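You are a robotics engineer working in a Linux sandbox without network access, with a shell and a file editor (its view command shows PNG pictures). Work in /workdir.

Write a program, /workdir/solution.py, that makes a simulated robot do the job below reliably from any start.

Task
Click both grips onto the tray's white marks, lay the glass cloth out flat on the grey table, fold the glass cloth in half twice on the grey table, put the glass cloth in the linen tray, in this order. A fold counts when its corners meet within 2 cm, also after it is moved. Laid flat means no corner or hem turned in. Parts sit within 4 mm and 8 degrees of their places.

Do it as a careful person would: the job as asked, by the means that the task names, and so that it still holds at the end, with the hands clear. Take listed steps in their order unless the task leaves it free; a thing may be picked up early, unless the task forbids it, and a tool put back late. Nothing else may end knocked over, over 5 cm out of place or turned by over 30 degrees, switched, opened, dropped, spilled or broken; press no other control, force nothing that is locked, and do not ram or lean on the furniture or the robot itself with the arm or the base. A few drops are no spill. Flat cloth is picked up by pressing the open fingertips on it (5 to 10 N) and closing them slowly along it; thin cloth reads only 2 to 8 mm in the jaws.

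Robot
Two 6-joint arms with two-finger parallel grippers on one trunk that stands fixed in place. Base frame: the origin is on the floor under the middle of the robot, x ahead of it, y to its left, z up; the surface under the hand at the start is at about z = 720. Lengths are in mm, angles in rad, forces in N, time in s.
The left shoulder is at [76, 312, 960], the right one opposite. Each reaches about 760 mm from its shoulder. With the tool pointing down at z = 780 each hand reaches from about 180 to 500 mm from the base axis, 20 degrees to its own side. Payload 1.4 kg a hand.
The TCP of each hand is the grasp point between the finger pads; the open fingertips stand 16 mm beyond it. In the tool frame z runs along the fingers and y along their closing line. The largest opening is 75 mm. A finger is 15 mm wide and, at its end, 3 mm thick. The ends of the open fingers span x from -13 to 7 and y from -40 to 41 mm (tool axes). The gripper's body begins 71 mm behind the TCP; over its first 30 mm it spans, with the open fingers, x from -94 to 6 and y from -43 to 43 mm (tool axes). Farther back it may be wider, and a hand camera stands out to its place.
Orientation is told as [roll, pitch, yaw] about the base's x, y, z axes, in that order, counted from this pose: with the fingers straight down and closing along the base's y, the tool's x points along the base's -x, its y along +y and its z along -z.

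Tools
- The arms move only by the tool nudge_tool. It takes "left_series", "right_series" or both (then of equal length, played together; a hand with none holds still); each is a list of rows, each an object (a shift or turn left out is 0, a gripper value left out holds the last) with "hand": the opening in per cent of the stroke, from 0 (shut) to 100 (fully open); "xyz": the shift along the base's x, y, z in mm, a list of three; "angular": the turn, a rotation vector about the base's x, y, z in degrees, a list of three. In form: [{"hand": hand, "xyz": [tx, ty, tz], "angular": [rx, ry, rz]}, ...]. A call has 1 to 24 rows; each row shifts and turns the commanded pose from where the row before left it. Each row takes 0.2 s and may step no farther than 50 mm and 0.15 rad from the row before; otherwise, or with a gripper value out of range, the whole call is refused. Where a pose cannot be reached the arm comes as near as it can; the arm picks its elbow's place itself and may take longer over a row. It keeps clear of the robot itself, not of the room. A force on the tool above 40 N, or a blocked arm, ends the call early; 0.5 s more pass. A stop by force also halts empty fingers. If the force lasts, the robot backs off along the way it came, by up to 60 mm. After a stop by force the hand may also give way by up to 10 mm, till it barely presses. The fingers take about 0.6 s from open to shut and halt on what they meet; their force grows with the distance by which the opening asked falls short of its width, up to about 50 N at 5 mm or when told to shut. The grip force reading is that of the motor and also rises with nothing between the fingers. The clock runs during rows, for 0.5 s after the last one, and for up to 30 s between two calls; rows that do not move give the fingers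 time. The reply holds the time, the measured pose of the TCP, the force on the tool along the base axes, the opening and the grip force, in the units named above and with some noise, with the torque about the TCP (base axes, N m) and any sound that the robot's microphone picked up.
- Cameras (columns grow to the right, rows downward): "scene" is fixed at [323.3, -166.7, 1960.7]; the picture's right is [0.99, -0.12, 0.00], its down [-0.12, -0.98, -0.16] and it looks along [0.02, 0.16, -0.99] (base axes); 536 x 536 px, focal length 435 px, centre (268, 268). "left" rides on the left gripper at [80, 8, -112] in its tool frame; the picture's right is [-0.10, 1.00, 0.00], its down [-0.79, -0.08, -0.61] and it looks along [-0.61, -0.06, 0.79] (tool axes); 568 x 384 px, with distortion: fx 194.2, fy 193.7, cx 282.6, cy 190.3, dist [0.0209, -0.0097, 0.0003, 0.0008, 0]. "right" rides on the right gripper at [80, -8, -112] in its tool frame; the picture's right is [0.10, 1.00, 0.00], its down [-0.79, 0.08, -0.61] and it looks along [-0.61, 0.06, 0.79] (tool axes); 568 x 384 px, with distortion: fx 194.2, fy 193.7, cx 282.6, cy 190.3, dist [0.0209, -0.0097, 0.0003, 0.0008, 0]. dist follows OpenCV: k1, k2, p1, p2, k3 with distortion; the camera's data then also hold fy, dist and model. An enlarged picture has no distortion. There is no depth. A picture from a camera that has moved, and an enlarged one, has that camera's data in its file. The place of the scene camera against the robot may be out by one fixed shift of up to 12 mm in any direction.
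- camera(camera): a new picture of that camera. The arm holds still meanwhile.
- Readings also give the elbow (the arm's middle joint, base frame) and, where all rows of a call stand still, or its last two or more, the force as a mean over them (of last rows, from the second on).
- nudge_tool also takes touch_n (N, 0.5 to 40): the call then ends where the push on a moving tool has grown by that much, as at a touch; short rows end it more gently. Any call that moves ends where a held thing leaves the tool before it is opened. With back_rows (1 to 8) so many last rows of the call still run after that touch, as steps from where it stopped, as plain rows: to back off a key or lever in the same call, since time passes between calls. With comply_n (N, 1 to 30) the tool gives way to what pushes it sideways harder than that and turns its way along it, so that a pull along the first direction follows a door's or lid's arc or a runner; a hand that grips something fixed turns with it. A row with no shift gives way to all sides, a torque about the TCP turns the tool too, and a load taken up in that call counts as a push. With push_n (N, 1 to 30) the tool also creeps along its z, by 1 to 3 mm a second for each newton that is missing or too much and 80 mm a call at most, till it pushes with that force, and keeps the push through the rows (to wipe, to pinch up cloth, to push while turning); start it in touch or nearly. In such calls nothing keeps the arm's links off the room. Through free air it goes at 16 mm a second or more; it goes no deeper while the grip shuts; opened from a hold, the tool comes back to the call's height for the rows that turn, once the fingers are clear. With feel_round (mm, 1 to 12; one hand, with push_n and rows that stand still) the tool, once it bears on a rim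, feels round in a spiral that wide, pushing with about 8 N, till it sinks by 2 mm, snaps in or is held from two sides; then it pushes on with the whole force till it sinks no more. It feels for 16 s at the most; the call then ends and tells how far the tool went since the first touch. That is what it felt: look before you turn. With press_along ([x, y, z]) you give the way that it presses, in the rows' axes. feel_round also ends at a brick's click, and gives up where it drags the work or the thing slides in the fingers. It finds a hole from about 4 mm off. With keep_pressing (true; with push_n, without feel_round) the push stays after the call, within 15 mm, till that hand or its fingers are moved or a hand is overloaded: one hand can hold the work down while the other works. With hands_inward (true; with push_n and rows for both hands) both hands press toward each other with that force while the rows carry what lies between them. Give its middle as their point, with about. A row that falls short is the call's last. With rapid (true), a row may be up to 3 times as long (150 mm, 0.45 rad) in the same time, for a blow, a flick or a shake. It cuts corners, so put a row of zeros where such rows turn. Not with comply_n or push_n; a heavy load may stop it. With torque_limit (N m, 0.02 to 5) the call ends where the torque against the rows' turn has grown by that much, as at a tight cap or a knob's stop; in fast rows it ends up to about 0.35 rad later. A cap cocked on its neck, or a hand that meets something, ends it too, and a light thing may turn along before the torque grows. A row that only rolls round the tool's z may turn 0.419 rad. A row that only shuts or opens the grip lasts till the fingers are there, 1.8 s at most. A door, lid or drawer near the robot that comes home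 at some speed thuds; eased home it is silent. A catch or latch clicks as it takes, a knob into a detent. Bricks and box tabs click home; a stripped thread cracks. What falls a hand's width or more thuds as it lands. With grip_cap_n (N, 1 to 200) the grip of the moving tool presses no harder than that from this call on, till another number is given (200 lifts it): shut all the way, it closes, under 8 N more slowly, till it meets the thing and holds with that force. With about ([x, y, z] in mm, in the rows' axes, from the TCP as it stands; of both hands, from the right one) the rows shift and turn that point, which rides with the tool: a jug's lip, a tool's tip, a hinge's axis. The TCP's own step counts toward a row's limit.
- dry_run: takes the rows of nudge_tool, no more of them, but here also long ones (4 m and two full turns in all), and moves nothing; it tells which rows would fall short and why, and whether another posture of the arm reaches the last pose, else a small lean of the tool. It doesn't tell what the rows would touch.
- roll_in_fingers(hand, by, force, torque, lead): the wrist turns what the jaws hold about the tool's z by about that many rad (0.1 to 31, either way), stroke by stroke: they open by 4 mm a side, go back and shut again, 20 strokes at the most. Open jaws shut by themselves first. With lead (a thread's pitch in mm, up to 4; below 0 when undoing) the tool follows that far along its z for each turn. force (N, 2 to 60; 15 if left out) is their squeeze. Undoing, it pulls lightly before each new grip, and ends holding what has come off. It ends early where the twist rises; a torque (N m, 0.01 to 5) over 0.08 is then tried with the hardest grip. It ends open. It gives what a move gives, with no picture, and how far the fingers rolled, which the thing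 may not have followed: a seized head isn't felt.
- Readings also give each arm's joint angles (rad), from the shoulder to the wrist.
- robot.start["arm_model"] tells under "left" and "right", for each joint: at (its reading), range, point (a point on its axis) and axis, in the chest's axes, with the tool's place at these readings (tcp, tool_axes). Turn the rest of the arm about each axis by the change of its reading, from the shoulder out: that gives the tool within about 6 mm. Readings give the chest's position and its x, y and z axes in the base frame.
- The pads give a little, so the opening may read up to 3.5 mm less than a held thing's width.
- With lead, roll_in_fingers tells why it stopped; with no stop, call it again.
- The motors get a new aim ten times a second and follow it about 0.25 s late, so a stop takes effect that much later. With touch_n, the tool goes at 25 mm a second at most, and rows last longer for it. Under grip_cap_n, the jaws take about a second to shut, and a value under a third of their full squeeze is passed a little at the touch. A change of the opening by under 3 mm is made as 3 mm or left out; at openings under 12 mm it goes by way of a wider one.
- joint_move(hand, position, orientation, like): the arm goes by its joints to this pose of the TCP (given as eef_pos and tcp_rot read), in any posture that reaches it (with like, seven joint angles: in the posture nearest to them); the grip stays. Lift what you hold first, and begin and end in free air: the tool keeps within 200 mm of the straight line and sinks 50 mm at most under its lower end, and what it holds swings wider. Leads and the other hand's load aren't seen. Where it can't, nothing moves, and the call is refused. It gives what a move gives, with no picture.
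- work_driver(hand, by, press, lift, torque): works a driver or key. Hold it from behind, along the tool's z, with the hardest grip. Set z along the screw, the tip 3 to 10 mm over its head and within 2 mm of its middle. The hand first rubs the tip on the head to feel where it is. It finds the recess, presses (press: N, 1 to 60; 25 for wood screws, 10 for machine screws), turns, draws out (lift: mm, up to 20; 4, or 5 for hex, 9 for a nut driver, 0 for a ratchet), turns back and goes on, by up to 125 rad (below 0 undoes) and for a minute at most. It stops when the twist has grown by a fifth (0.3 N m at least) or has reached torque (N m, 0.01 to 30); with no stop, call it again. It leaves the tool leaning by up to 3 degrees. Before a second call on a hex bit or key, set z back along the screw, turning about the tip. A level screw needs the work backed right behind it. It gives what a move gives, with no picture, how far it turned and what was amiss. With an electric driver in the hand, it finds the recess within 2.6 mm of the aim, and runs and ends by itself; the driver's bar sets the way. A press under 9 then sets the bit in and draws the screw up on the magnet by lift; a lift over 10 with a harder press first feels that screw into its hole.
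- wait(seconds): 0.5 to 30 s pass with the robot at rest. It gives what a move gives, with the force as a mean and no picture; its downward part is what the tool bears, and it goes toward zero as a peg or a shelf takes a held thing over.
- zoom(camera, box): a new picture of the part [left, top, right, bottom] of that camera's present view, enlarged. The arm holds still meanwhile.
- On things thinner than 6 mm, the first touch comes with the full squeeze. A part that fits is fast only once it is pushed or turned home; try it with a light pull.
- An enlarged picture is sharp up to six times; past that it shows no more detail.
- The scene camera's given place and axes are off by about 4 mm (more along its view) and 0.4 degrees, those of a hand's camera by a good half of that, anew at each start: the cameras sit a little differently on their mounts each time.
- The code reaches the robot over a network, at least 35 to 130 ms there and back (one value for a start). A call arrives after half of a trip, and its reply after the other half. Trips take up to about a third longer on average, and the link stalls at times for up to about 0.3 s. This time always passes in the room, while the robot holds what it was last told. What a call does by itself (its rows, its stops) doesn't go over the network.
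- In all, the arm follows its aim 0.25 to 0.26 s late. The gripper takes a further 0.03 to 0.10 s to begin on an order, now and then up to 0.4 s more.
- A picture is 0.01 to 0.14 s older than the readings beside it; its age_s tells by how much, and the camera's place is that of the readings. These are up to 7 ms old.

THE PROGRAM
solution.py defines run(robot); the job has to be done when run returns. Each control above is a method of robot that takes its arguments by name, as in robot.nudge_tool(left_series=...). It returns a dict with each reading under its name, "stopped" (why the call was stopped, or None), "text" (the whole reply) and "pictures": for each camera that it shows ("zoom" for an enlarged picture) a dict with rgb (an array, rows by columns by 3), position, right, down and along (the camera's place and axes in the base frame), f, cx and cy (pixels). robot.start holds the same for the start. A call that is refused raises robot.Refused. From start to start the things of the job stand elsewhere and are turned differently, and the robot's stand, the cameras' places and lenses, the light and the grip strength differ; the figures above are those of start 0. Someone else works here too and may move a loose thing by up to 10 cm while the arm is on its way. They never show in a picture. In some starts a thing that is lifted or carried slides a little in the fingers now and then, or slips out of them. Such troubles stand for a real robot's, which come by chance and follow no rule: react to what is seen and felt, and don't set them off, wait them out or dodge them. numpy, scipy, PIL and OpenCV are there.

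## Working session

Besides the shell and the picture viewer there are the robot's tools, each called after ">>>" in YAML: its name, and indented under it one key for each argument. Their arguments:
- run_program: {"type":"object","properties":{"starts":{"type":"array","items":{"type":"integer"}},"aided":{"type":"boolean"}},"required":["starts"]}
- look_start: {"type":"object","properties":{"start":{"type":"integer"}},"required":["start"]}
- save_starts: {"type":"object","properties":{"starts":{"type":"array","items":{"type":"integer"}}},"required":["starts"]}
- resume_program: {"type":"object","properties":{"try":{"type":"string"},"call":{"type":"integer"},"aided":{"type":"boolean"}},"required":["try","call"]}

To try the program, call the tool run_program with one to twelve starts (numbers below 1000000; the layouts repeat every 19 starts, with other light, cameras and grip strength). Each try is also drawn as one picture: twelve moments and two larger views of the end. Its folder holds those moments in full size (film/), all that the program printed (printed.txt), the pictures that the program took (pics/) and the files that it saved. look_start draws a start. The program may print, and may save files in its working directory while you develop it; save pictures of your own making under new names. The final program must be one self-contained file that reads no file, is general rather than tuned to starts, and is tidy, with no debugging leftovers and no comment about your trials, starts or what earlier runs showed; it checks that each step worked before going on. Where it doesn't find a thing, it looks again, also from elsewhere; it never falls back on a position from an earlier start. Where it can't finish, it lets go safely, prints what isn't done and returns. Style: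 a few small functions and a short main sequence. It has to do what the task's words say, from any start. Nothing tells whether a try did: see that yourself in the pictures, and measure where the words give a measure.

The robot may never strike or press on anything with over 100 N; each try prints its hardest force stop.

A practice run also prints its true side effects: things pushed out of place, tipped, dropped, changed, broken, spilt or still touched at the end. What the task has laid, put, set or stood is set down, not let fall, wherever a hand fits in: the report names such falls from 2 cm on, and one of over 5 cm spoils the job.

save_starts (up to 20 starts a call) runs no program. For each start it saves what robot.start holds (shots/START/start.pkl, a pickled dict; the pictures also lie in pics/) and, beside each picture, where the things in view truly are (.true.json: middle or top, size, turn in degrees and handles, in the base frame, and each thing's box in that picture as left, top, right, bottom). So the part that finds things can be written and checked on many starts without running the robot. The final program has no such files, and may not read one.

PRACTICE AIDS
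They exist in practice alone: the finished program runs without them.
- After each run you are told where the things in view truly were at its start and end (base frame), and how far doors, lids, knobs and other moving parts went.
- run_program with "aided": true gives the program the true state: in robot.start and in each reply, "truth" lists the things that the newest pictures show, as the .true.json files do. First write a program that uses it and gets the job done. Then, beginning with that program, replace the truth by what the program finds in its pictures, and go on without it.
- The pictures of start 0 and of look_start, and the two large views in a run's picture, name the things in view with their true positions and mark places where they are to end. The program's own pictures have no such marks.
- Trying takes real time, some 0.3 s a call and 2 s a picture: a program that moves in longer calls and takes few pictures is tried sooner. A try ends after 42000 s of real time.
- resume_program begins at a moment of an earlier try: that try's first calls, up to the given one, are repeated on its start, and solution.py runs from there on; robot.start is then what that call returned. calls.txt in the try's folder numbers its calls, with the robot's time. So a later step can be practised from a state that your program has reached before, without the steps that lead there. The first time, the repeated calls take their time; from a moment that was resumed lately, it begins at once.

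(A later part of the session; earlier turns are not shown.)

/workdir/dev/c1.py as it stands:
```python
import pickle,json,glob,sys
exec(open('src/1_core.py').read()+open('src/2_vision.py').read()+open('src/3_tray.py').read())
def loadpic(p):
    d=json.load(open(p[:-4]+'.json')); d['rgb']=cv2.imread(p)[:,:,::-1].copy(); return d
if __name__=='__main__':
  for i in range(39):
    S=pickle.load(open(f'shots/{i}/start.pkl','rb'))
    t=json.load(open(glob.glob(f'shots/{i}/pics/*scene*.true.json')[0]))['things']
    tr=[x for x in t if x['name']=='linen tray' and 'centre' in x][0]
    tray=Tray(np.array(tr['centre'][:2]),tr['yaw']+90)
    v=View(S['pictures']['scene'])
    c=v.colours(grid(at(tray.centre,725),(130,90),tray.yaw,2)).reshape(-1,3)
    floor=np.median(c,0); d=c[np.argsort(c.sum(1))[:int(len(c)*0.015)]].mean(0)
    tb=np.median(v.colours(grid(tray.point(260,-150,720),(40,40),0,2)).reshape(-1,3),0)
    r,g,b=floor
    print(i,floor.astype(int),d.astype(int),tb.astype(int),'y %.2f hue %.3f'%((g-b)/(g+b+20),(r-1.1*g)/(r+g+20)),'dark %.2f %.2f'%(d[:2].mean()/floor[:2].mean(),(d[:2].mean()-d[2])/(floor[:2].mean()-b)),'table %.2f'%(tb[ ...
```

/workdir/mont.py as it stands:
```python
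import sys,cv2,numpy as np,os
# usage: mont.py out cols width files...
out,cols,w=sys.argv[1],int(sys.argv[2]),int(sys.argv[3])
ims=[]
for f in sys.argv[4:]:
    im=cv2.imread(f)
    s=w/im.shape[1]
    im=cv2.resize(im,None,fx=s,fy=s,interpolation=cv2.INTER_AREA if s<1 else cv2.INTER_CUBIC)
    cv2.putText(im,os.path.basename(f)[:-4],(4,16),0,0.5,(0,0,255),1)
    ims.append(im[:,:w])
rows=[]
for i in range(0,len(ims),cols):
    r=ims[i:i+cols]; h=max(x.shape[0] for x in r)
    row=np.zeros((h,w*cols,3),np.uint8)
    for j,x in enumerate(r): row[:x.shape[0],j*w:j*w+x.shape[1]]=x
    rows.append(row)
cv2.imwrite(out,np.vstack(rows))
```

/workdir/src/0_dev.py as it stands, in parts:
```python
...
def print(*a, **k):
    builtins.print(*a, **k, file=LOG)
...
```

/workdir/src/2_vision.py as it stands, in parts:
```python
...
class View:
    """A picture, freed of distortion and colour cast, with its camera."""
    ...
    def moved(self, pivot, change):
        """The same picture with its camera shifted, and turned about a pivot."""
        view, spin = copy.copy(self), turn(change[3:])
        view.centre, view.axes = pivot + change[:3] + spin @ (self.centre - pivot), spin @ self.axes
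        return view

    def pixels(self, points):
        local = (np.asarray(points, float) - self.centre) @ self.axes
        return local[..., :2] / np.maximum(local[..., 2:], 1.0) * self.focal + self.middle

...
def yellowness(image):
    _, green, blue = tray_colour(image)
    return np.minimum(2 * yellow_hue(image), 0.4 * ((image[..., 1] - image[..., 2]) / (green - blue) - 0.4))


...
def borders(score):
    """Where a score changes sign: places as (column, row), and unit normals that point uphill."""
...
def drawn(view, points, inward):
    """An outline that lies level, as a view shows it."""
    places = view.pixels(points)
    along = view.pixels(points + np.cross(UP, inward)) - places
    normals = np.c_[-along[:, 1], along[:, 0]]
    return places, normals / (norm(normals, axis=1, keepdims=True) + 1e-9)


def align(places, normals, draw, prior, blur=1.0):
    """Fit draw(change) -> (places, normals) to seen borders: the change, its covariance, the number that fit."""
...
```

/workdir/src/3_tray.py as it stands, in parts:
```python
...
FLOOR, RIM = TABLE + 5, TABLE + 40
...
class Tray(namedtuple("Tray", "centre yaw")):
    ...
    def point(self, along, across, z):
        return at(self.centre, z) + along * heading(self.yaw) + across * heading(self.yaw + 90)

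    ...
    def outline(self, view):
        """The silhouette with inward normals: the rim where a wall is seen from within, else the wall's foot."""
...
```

>>> run_program:
  starts: [1,4,9,13]
  aided: true

```text
start 1: the program ran to its end; ended at 109 s after 109 calls; force stops 0; side effects: none; picture: runs/017_start1/film.png
truly, at the start (base frame, mm): linen tray middle [440.0, 248.0, 740.0], turned -91.0 degrees; tray grip middle [391.0, 270.0, 736.0], turned -91.0 degrees; tray grip middle [490.0, 227.0, 736.0], turned -91.0 degrees; glass cloth middle [489.0, -268.0, 738.0], its own corners [[434.0, -154.0, 721.0], [576.0, -178.0, 721.0], [482.0, -300.0, 743.0], [325.0, -360.0, 722.0]], 30% lying open; grey table top [597.0, -61.0, 720.0], turned -90.0 degrees; linen tray top [440.0, 248.0, 725.0], turned -1.0 degrees
truly, at the end (base frame, mm): linen tray middle [437.0, 249.0, 740.0], turned -92.0 degrees; tray grip middle [274.0, 254.0, 759.0], turned -91.0 degrees; tray grip middle [600.0, 244.0, 759.0], turned -92.0 degrees; glass cloth middle [489.0, -268.0, 738.0], its own corners [[434.0, -154.0, 721.0], [576.0, -178.0, 721.0], [482.0, -300.0, 743.0], [325.0, -360.0, 722.0]], 30% lying open; grey table top [597.0, -61.0, 720.0], turned -90.0 degrees; linen tray top [437.0, 249.0, 725.0], turned -2.0 degrees

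start 4: the program ran to its end; ended at 65 s after 70 calls; force stops 0; side effects: none; picture: runs/017_start4/film.png
truly, at the start (base frame, mm): linen tray middle [390.0, 259.0, 740.0], turned -89.0 degrees; tray grip middle [339.0, 278.0, 736.0], turned -89.0 degrees; tray grip middle [440.0, 240.0, 736.0], turned -89.0 degrees; glass cloth middle [439.0, -268.0, 738.0], its own corners [[384.0, -154.0, 721.0], [526.0, -178.0, 721.0], [432.0, -300.0, 743.0], [275.0, -360.0, 722.0]], 30% lying open; grey table top [547.0, -61.0, 720.0], turned -90.0 degrees; linen tray top [390.0, 259.0, 725.0], turned 1.0 degrees
truly, at the end (base frame, mm): linen tray middle [390.0, 259.0, 740.0], turned -89.0 degrees; tray grip middle [227.0, 257.0, 759.0], turned -89.0 degrees; tray grip middle [553.0, 262.0, 759.0], turned -89.0 degrees; glass cloth middle [439.0, -268.0, 738.0], its own corners [[384.0, -154.0, 721.0], [526.0, -178.0, 721.0], [432.0, -300.0, 743.0], [275.0, -360.0, 722.0]], 30% lying open; grey table top [547.0, -61.0, 720.0], turned -90.0 degrees; linen tray top [390.0, 259.0, 725.0], turned 1.0 degrees

start 9: the program ran to its end; ended at 88 s after 89 calls; force stops 1, the hardest at 122 N; side effects: none; picture: runs/017_start9/film.png
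truly, at the start (base frame, mm): linen tray middle [505.0, 218.0, 740.0], turned -92.0 degrees; tray grip middle [456.0, 240.0, 736.0], turned -92.0 degrees; tray grip middle [555.0, 196.0, 736.0], turned -92.0 degrees; glass cloth middle [539.0, -318.0, 738.0], its own corners [[484.0, -204.0, 721.0], [626.0, -228.0, 721.0], [532.0, -350.0, 743.0], [375.0, -410.0, 722.0]], 30% lying open; grey table top [647.0, -111.0, 720.0], turned -90.0 degrees; linen tray top [505.0, 218.0, 725.0], turned -2.0 degrees
truly, at the end (base frame, mm): linen tray middle [395.0, 218.0, 740.0], turned -92.0 degrees; tray grip middle [232.0, 224.0, 759.0], turned -93.0 degrees; tray grip middle [558.0, 215.0, 759.0], turned -92.0 degrees; glass cloth middle [539.0, -318.0, 738.0], its own corners [[484.0, -204.0, 721.0], [626.0, -228.0, 721.0], [532.0, -350.0, 743.0], [375.0, -410.0, 722.0]], 30% lying open; grey table top [647.0, -111.0, 720.0], turned -90.0 degrees; linen tray top [395.0, 218.0, 725.0], turned -2.0 degrees
FAILED stopped in row 1 (left hand): the force on the tool passed its limit at 122 N (the readings are from after the stop); the commanded pose is now the measured one

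start 13: the program ran to its end; ended at 145 s after 170 calls; force stops 0; side effects: none; picture: runs/017_start13/film.png
truly, at the start (base frame, mm): linen tray middle [394.0, 358.0, 740.0], turned -94.0 degrees; tray grip middle [346.0, 382.0, 736.0], turned -94.0 degrees; tray grip middle [443.0, 335.0, 736.0], turned -94.0 degrees; glass cloth middle [439.0, -168.0, 738.0], its own corners [[384.0, -54.0, 721.0], [526.0, -78.0, 721.0], [432.0, -200.0, 743.0], [275.0, -260.0, 722.0]], 30% lying open; grey table top [547.0, 39.0, 720.0], turned -90.0 degrees; linen tray top [394.0, 358.0, 725.0], turned -4.0 degrees
truly, at the end (base frame, mm): linen tray middle [390.0, 360.0, 740.0], turned -94.0 degrees; tray grip middle [227.0, 371.0, 759.0], turned -93.0 degrees; tray grip middle [552.0, 348.0, 759.0], turned -94.0 degrees; glass cloth middle [439.0, -168.0, 738.0], its own corners [[384.0, -54.0, 721.0], [526.0, -78.0, 721.0], [432.0, -200.0, 743.0], [275.0, -260.0, 722.0]], 30% lying open; grey table top [547.0, 39.0, 720.0], turned -90.0 degrees; linen tray top [390.0, 360.0, 725.0], turned -4.0 degrees
```

```bash
cd /workdir && for d in $(ls -d runs/* | tail -4); do echo == $d; grep -E "held|mark|over|miss|slid|Look|note|press|^in" $d/log.txt | sed -e 's/tray \[.*//' -e 's/lag \[[^]]*\] \[[^]]*\]//' | awk '!/pressed in tray \[-16/ || !seen[$0]++' | cut -c1-130; done | head -120
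```

```text
== runs/017_start1
      held 0.5 -2.3 width 14.6
      mark 0.9 0.56 1.08
   TRUE grip over in 
      miss [-0.1 -0.5  0.3]
in 0 [-0.8  1.5  1.7] t=21.7 left [263.6 255.4 769.7]  F [-2.8  1.9  1.7] w 13.3
press 8 t=22.7 left [263.6 256.5 766.1]  F [1.7 0.6 6. ] w 13.3
   TRUE grip pressed in 
press 12 t=23.8 left [263.3 256.7 765.6]  F [-0.7 -0.5 13.7] w 13.3
   TRUE grip pressed in 
press 16 t=24.9 left [263.  256.6 765.5]  F [-1.   1.  15.3] w 13.3
   TRUE grip pressed in 
   note: 26.0 ['heard: snap']
press 20 t=26.0 left [262.6 256.7 764.7]  F [-1.4  1.  20.4] w 13.3
   TRUE grip pressed in 
slid t=43.7 left [219.1 252.1 768.1]  F [2.9 2.7 1.1] w 13.3
      held -1.2 -1.7 width 13.1
      mark -1.9 0.51 1.05
   TRUE grip over in 
   TRUE grip over in 
      miss [ 0.6  0.1 -0.3]
in 0 [-1.5 -0.4 12.6] t=73.9 left [545.2 244.2 780.6]  F [ 2.9 -0.2  7. ] w 13.0
   TRUE grip over in 
   TRUE grip over in 
      miss [-0.8 -1.8  0.6]
in 1.3 [ 0.  -1.5  2.7] t=80.1 left [548.1 243.1 770.7]  F [ 4.9 -0.7  3.3] w 13.0
press 8 t=81.5 left [547.8 241.9 768.8]  F [ 3.5 -1.3 10.2] w 13.0
   TRUE grip pressed in 
   TRUE grip pressed in 
   note: 82.8 ['heard: snap']
press 12 t=82.8 left [547.2 241.9 767.3]  F [ 1.   0.6 14.4] w 13.0
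   TRUE grip pressed in 
   TRUE grip pressed in 
slid t=103.0 left [266.3 254.2 767.8]  F [-2.7  1.  -0.3] w 13.3
== runs/017_start13
      held 4.8 2.4 width 13.7
      mark 10.8 0.56 1.08
   TRUE grip over in 
      miss [ 0.1 -0.1  0.4]
in 0 [1.5 2.1 3.2] t=21.1 left [238.3 381.  771.2]  F [ 0.7 -0.1  1. ] w 13.3
press 8 t=22.1 left [238.2 382.  766.6]  F [1.  0.7 6.4] w 13.3
   TRUE grip pressed in 
press 12 t=22.9 left [238.2 381.9 766.4]  F [-2.7  1.3 13.9] w 13.3
   TRUE grip pressed in 
press 16 t=23.7 left [238.  382.  766.3]  F [-1.7  0.1 17.7] w 13.3
   TRUE grip pressed in 
press 20 t=24.7 left [237.8 382.3 766.3]  F [-0.8  0.7 22.4] w 13.3
   TRUE grip pressed in 
press 24 t=25.5 left [237.3 381.7 765.5]  F [-1.9  0.1 28.3] w 13.3
   TRUE grip pressed in 
press 28 t=26.3 left [234.7 380.9 764.2]  F [ 0.   0.4 28.9] w 13.3
   TRUE grip pressed in 
press 32 t=27.1 left [234.5 380.7 764. ]  F [-1.5 -1.1 36.2] w 13.3
   TRUE grip pressed in 
Looking again: the grip did not snap on.
      held 2.8 2.1 width 13.3
      mark 5.8 0.57 1.09
   TRUE grip over in 
      miss [0.5 0.3 0.3]
in 0 [-1.3  0.3 11.8] t=52.4 left [234.7 376.2 779.8]  F [-1.2 -1.8 15.5] w 13.3
   TRUE grip over in 
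      miss [0.4 0.1 0.1]
in 1.3 [ 0.6  1.6 11.6] t=55.1 left [235.3 377.6 779.6]  F [-3.8 -1.4 17.2] w 13.3
   TRUE grip over in 
      miss [-0.2  0.1  0.8]
in -1.3 [-1.1  1.2  2.2] t=60.4 left [236.2 376.9 770.2]  F [ 1.2 -1.9  3. ] w 13.3
press 8 t=61.3 left [236.2 377.  768.6]  F [-2.2 -0.4 13.2] w 13.3
   TRUE grip pressed in 
   note: 62.1 ['heard: snap']
press 12 t=62.1 left [236.3 377.  767.8]  F [-0.6 -0.2 14.6] w 13.3
   TRUE grip pressed in 
      held 1.0 1.2 width 14.7
      mark 0.9 0.52 1.05
   TRUE grip over in 
   TRUE grip over in 
      miss [ 0.3  0.4 -0. ]
in 0 [ 0.2 -0.4  7.8] t=86.2 left [560.  349.9 775.8]  F [3.3 0.7 4.4] w 13.3
   TRUE grip over in 
   TRUE grip over in 
      miss [ 0.2 -0.2 -2.5]
in 1.3 [0.2 0.5 7.7] t=92.4 left [558.8 350.9 775.7]  F [ 1.3 -0.6  3.9] w 13.3
   TRUE grip over in 
   TRUE grip over in 
      miss [0.7 0.8 2. ]
in -1.3 [-0.8 -0.7  7.3] t=98.5 left [560.3 349.6 775.3]  F [-3.4  0.   3.6] w 13.3
   TRUE grip over in 
   TRUE grip over in 
      miss [-0.6  0.1  0.6]
in 2.6 [1.8 0.6 7.9] t=104.7 left [559.1 351.1 775.9]  F [8.  2.7 4.7] w 13.3
   TRUE grip over in 
   TRUE grip over in 
      miss [ 1.3 -0.2  1.2]
in -2.6 [-1.9  1.   7.8] t=110.7 left [560.5 351.3 775.8]  F [5.7 1.4 4.1] w 13.3
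Looking again: the grip would not go over the rim.
      held 1.5 1.3 width 14.7
      mark -0.6 0.54 1.05
   TRUE grip over in 
   TRUE grip over in 
      miss [-0.5  0.2  0.2]
in 0 [0.3 0.9 2.7] t=136.2 left [556.  349.4 770.7]  F [ 1.7 -0.1  2.2] w 13.3
press 8 t=137.5 left [555.8 349.7 769.5]  F [2.4 0.2 9.4] w 13.3
   TRUE grip pressed in 
   TRUE grip pressed in 
   note: 138.8 ['heard: snap']
press 12 t=138.8 left [555.4 350.1 767.8]  F [ 1.1  1.6 13.5] w 13.3
   TRUE grip pressed in 
   TRUE grip pressed in 
== runs/017_start4
      held 1.8 0.4 width 13.7
      mark -1.1 0.51 1.06
   TRUE grip over in 
      miss [ 0.   0.1 -0. ]
in 0 [-0.7  2.1  3.3] t=24.3 left [220.  260.1 771.3]  F [0.5 0.9 0.5] w 13.3
press 8 t=25.3 left [220.3 261.  767.8]  F [-1.1 -0.3 12.4] w 13.3
   TRUE grip pressed in 
   note: 26.2 ['heard: snap']
press 12 t=26.2 left [219.7 261.  767. ]  F [ 0.1 -1.5 12.8] w 13.3
   TRUE grip pressed in 
      held -1.0 0.1 width 13.4
      mark 0.1 0.46 1.05
```

```bash
cd /workdir && tail -14 runs/017_start9/log.txt | cut -c1-220; tail -6 runs/017_start9/calls.txt | cut -c1-250; echo; grep -E "locate|TRUE grip (over|pressed)|held|mark|Look|^in" runs/017_start13/log.txt | sed -e 's/lag \[[^]]*\] \[[^]]*\]//' | uniq | cut -c1-175 | head -48; python3 mont.py m.png 3 560 runs/017_start13/d00[1-4]*.png $(ls runs/017_start9/film/* | tail -2)
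```

```text
   TRUE grip pressed in tray [-163.1    0.3] [748.0, 770.0] yaw -1.0 tilt 0 tray [395.0, 218.0] -2.0
   TRUE grip pressed in tray [163.    2.7] [748.0, 770.0] yaw 0.0 tilt 1 tray [395.0, 218.0] -2.0
press 24 t=84.2 left [543.7 213.6 760.9] lag [48.4  2.6 90.4] [  3.  -11.   -0.4] F [ 3.  -0.2 25.7] w 13.2
   TRUE grip pressed in tray [-163.1    0.3] [748.0, 770.0] yaw -1.0 tilt 0 tray [395.0, 218.0] -2.0
   TRUE grip pressed in tray [163.    2.7] [748.0, 770.0] yaw 0.0 tilt 2 tray [395.0, 218.0] -2.0
press 28 t=85.6 left [542.4 215.6 755.7] lag [ 55.9   5.7 102. ] [  3.7 -12.   -0.4] F [-5.1  1.1 28.6] w 13.2
   TRUE grip pressed in tray [-163.1    0.3] [748.0, 770.0] yaw -1.0 tilt 0 tray [395.0, 218.0] -2.0
   TRUE grip pressed in tray [163.    2.7] [748.0, 770.0] yaw 0.0 tilt 3 tray [395.0, 218.0] -2.0
press 32 t=87.0 left [541.8 213.  754.2] lag [ 64.1   4.2 117.2] [  4.3 -13.4  -0.6] F [ 4.1 -0.7 33. ] w 13.2
   TRUE grip pressed in tray [-163.1    0.3] [748.0, 770.0] yaw -1.0 tilt 0 tray [395.0, 218.0] -2.0
   TRUE grip pressed in tray [163.    2.7] [748.0, 770.0] yaw 0.0 tilt 3 tray [395.0, 218.0] -2.0
Looking again: the grip did not snap on.
   note: 88.0 ['stopped in row 1 (left hand): the force on the tool passed its limit at 122 N (the readings are from after the stop); the commanded pose is now the me']
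STATE {'state': [-0.00341, 0.00084, 0.00029, -0.00242, -0.02758, 0.01543, 0.0, 0.0, 0.0, 0.0, 0.0, 0.0, -10.16971, 8.97364, -0.2042]}
84 84.3 s camera
85 85.6 s nudge_tool
86 85.7 s camera
87 87.0 s nudge_tool
88 87.1 s camera
89 88.0 s nudge_tool

   locate#1 left chg [ 0.5 10.9  3.6] [ 1.1 -1.5 -2.4] err [0. 0. 0.] [0. 0. 0.] sd [3.3 2.7 1.8] [0.4 0.9 0.4] fit 236 / 967 chi 2.6
   locate#2 left chg [-0.8  0.2  0.1] [ 0.2 -0.1  0.2] err [ 1.2 11.   3.2] [ 1.  -1.6 -2.5] sd [3.2 2.2 1.7] [0.4 0.9 0.3] fit 170 / 839 chi 0.7
   locate#3 left chg [5.5 0.4 1.4] [0.1 0.7 0.2] err [ 0.4 11.7  2.3] [ 1.3 -1.7 -2.3] sd [1.1 2.1 1.4] [0.5 0.4 0.4] fit 242 / 800 chi 2.4
      held 4.8 2.4 width 13.7
      mark 10.8 0.56 1.08
   locate#4 left chg [-1.8 -1.4 -1.2] [ 0.1 -0.3  0.1] err [ 5.2 12.6  3.1] [ 1.5 -0.7 -2. ] sd [0.9 2.  1.3] [0.5 0.3 0.4] fit 240 / 492 chi 1.7
   TRUE grip over in tray [-164.5    1.5] [764.0, 787.0] yaw 1.0 tilt 0 tray [394.0, 358.0] -4.0
in 0 [1.5 2.1 3.2] t=21.1 left [238.3 381.  771.2]  F [ 0.7 -0.1  1. ] w 13.3
   TRUE grip pressed in tray [-162.7    4.7] [748.0, 770.0] yaw 1.0 tilt 1 tray [394.0, 358.0] -4.0
   TRUE grip pressed in tray [-162.7    4.7] [748.0, 770.0] yaw 1.0 tilt 0 tray [394.0, 358.0] -4.0
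Looking again: the grip did not snap on.
   locate#5 left chg [ 0.4 -1.7 -3.1] [ 0.  -0.3  0.1] err [3.9 9.6 4.2] [ 1.2 -1.5 -2. ] sd [0.9 1.6 0.5] [0.4 0.2 0.4] fit 206 / 830 chi 2.1
   locate#6 left chg [-0.1 -0.3  0.1] [0.5 0.  0.2] err [4.7 8.  1. ] [ 1.2 -1.9 -1.8] sd [0.9 1.9 0.4] [0.3 0.2 0.4] fit 236 / 811 chi 0.9
   locate#7 left chg [-0.5 -0.3  0.4] [ 0.  -0.2 -0.1] err [3.5 9.3 0.1] [ 2.  -1.5 -1.6] sd [0.7 1.8 1.2] [0.4 0.3 0.4] fit 245 / 803 chi 0.7
      held 2.8 2.1 width 13.3
      mark 5.8 0.57 1.09
   locate#8 left chg [ 0.1 -1.8  0.1] [-0.4 -0.1  0.3] err [ 2.2  9.6 -0. ] [ 2.2 -1.5 -1.7] sd [0.6 1.8 1.3] [0.5 0.2 0.3] fit 257 / 517 chi 1.1
   TRUE grip over in tray [-164.4    0.5] [763.0, 785.0] yaw 1.0 tilt 0 tray [394.0, 358.0] -4.0
in 0 [-1.3  0.3 11.8] t=52.4 left [234.7 376.2 779.8]  F [-1.2 -1.8 15.5] w 13.3
   TRUE grip over in tray [-166.4    0.4] [763.0, 786.0] yaw 1.0 tilt 0 tray [394.0, 358.0] -4.0
in 1.3 [ 0.6  1.6 11.6] t=55.1 left [235.3 377.6 779.6]  F [-3.8 -1.4 17.2] w 13.3
   TRUE grip over in tray [-162.5    1.7] [763.0, 785.0] yaw 1.0 tilt 1 tray [394.0, 358.0] -4.0
in -1.3 [-1.1  1.2  2.2] t=60.4 left [236.2 376.9 770.2]  F [ 1.2 -1.9  3. ] w 13.3
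   TRUE grip pressed in tray [-163.4    0.6] [749.0, 771.0] yaw 1.0 tilt 1 tray [394.0, 359.0] -4.0
   TRUE grip pressed in tray [-163.4    0.6] [748.0, 770.0] yaw 1.0 tilt 0 tray [394.0, 359.0] -4.0
   locate#9 left chg [ 0.  -0.6 -2.2] [ 0.4 -0.   0.7] err [3.8 5.8 2.5] [ 1.2 -2.1 -1.5] sd [0.7 0.7 0.5] [0.3 0.2 0.3] fit 353 / 940 chi 2.4
   locate#10 left chg [-0.8 -1.7  0.7] [-0.2  0.2 -0.1] err [4.  5.2 0.4] [ 1.5 -2.1 -0.7] sd [0.7 0.7 0.6] [0.3 0.2 0.3] fit 238 / 882 chi 1.6
   locate#11 left chg [-0.7 -1.1  0.1] [-0.1  0.3  0.2] err [3.7 3.6 1.6] [ 1.4 -1.9 -0.8] sd [0.6 1.6 1.3] [0.5 0.2 0.3] fit 287 / 792 chi 0.4
      held 1.0 1.2 width 14.7
      mark 0.9 0.52 1.05
   locate#12 left chg [-1.2  0.1 -0.3] [-0.1  0.2  0.1] err [3.5 2.2 2.1] [ 1.2 -1.7 -0.6] sd [0.5 2.3 2.2] [0.6 0.3 0.5] fit 279 / 621 chi 0.3
   TRUE grip over in tray [-163.4   -0.4] [748.0, 770.0] yaw 1.0 tilt 0 tray [394.0, 359.0] -4.0
   TRUE grip over in tray [162.3   1.3] [756.0, 783.0] yaw 0.0 tilt 4 tray [394.0, 359.0] -4.0
in 0 [ 0.2 -0.4  7.8] t=86.2 left [560.  349.9 775.8]  F [3.3 0.7 4.4] w 13.3
   TRUE grip over in tray [-163.4    0.6] [748.0, 770.0] yaw 1.0 tilt 0 tray [394.0, 359.0] -4.0
   TRUE grip over in tray [161.4  -0.7] [758.0, 785.0] yaw 0.0 tilt 4 tray [394.0, 359.0] -4.0
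in 1.3 [0.2 0.5 7.7] t=92.4 left [558.8 350.9 775.7]  F [ 1.3 -0.6  3.9] w 13.3
   TRUE grip over in tray [-163.4    0.6] [748.0, 770.0] yaw 1.0 tilt 0 tray [394.0, 359.0] -4.0
   TRUE grip over in tray [162.4   0.3] [754.0, 782.0] yaw 0.0 tilt 4 tray [394.0, 359.0] -4.0
in -1.3 [-0.8 -0.7  7.3] t=98.5 left [560.3 349.6 775.3]  F [-3.4  0.   3.6] w 13.3
   TRUE grip over in tray [-163.4    0.6] [748.0, 770.0] yaw 1.0 tilt 0 tray [394.0, 359.0] -4.0
   TRUE grip over in tray [162.4  -0.7] [756.0, 783.0] yaw 0.0 tilt 4 tray [394.0, 359.0] -4.0
in 2.6 [1.8 0.6 7.9] t=104.7 left [559.1 351.1 775.9]  F [8.  2.7 4.7] w 13.3
   TRUE grip over in tray [-163.4    0.6] [748.0, 770.0] yaw 1.0 tilt 0 tray [394.0, 359.0] -4.0
   TRUE grip over in tray [163.4   0.4] [754.0, 781.0] yaw 0.0 tilt 4 tray [394.0, 359.0] -4.0
in -2.6 [-1.9  1.   7.8] t=110.7 left [560.5 351.3 775.8]  F [5.7 1.4 4.1] w 13.3
Looking again: the grip would not go over the rim.
   locate#13 left chg [1.2 0.8 0.1] [ 0.7 -0.2  0.2] err [1.  3.  0.5] [ 1.3 -1.4 -0.5] sd [0.9 1.6 0.4] [0.3 0.2 0.3] fit 272 / 789 chi 1.0
```

View /workdir/m.png

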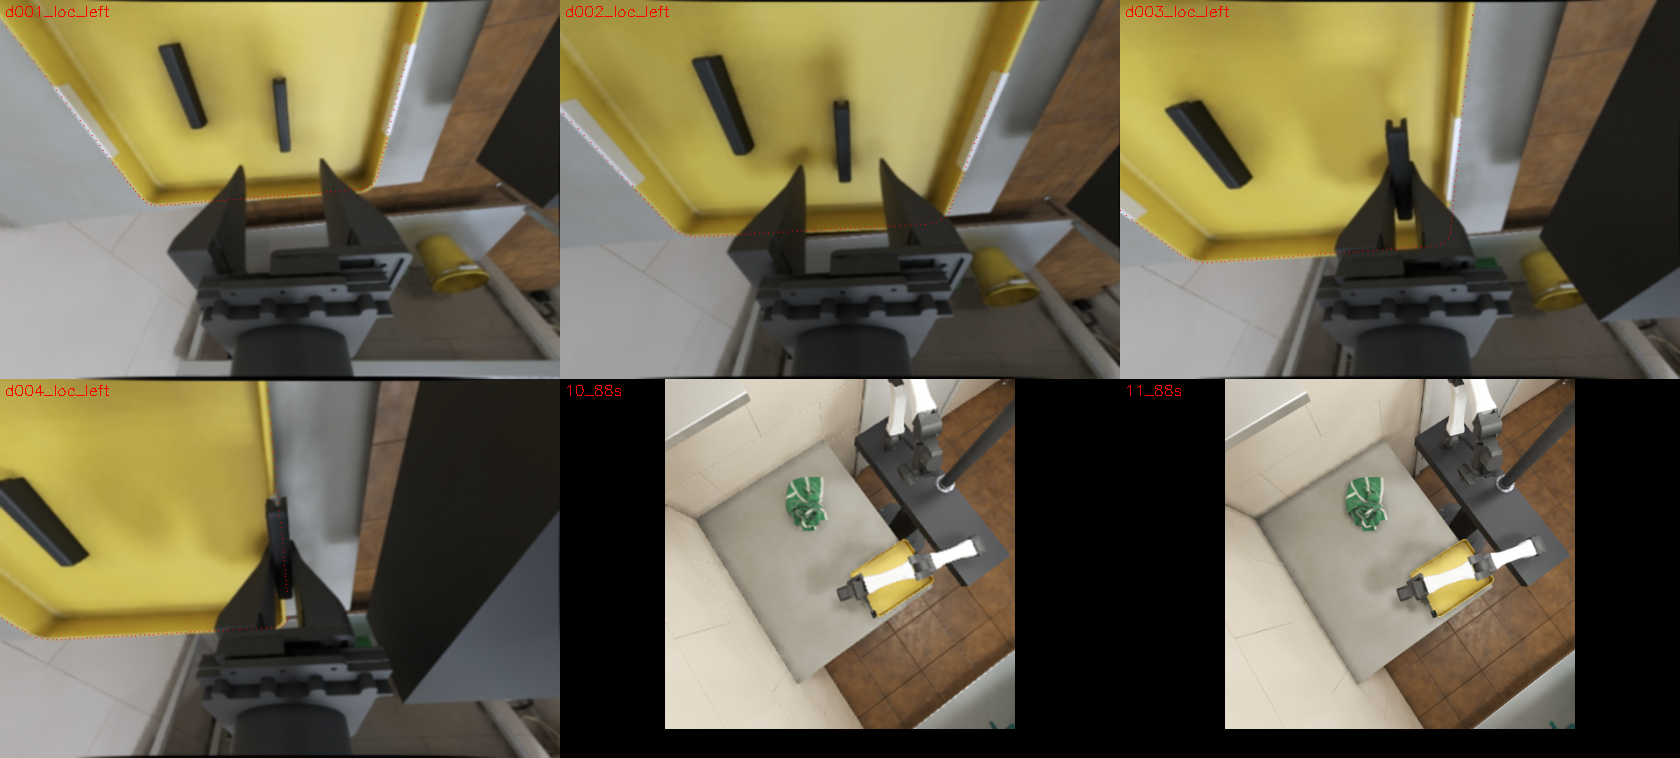

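```bash
cd /workdir
cat > dev/c3.py <<'EOF'
import sys; sys.path.insert(0,'dev')
from c1 import *
ims=[]
for f,tr in (('runs/017_start13/pics/*left.png',Tray(np.array([394.,358]),-4.2)),('runs/017_start1/pics/*left.png',Tray(np.array([440.,248]),-1.4))):
  for p in sorted(glob.glob(f))[1:4]:
    v=View(loadpic(p)); pivot=v.centre+v.axes@np.array([0,0,130.])
    pl,n=borders(yellowness(v.image)); keep=(pl>5).all(1)&(pl<[562,378]).all(1)
    pts,inw=tr.outline(v)
    ch,af,fit=align(pl[keep],n[keep],lambda c:drawn(v.moved(pivot,c),pts,inw),np.diag([10,10,6,.04,.04,.04])**2)
    w=v.moved(pivot,ch); print(p,ch[:3],np.degrees(ch[3:]),fit)
    im=cv2.resize(v.image,None,fx=2,fy=2); 
    for q in pl: cv2.circle(im,tuple((2*q+1).astype(int)),0,(0,0,255))
    mk=[tr.point(s*a,e*40,z) for s in (-1,1) for e in (-1,1) for a,z in ((165,RIM),(161,RIM),(161,RIM-12))]
    for q in w.pixels(pts): cv2.circle(im,tuple((2*q+1).clip(-9e3,9e3).astype(int)),1,(255,0,0))
    for q in w.pixels(mk): cv2.circle(im,tuple((2*q+1).clip(-9e3,9e3).astype(int)),2,(0,160,0),-1)
    ims.append(np.clip(im[:560,:900],0,255).astype(np.uint8)[:,:,::-1])
cv2.imwrite('m.png',np.vstack([np.hstack([ims[0],ims[2]]),np.hstack([ims[3],ims[5]])]))
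EOF
python3 dev/c3.py; cat runs/017_start13/pics/$(ls runs/017_start13/pics | grep left.json | sed -n 2p)
```

```text
runs/017_start13/pics/009_left.png [-9.3  3.9  0.3] [ 1.4 -3.2 -1.9] 358
runs/017_start13/pics/011_left.png [-0.  -0.6  2.9] [ 2.1 -1.5 -0. ] 305
runs/017_start13/pics/021_left.png [-0.6 -0.9  1.6] [ 2.1 -1.6 -0.6] 322
runs/017_start1/pics/009_left.png [-5.4  0.5  1.3] [ 0.1 -0.3 -0.2] 317
runs/017_start1/pics/011_left.png [-1.6  2.2  5.3] [-2.8 -1.  -0.7] 240
runs/017_start1/pics/021_left.png [-1.5  2.3 -2.3] [ 0.1 -0.4 -0.2] 327
{"position": [335.8, 304.4, 959.1], "right": [-0.987, 0.1607, -0.0018], "down": [0.1261, 0.7812, 0.6114], "along": [0.0997, 0.6032, -0.7914], "f": 194.2, "cx": 282.6, "cy": 190.3, "fy": 193.7, "dist": [0.0209, -0.0097, 0.0003, 0.0008, 0], "model": "radial", "age_s": 0.099}
```

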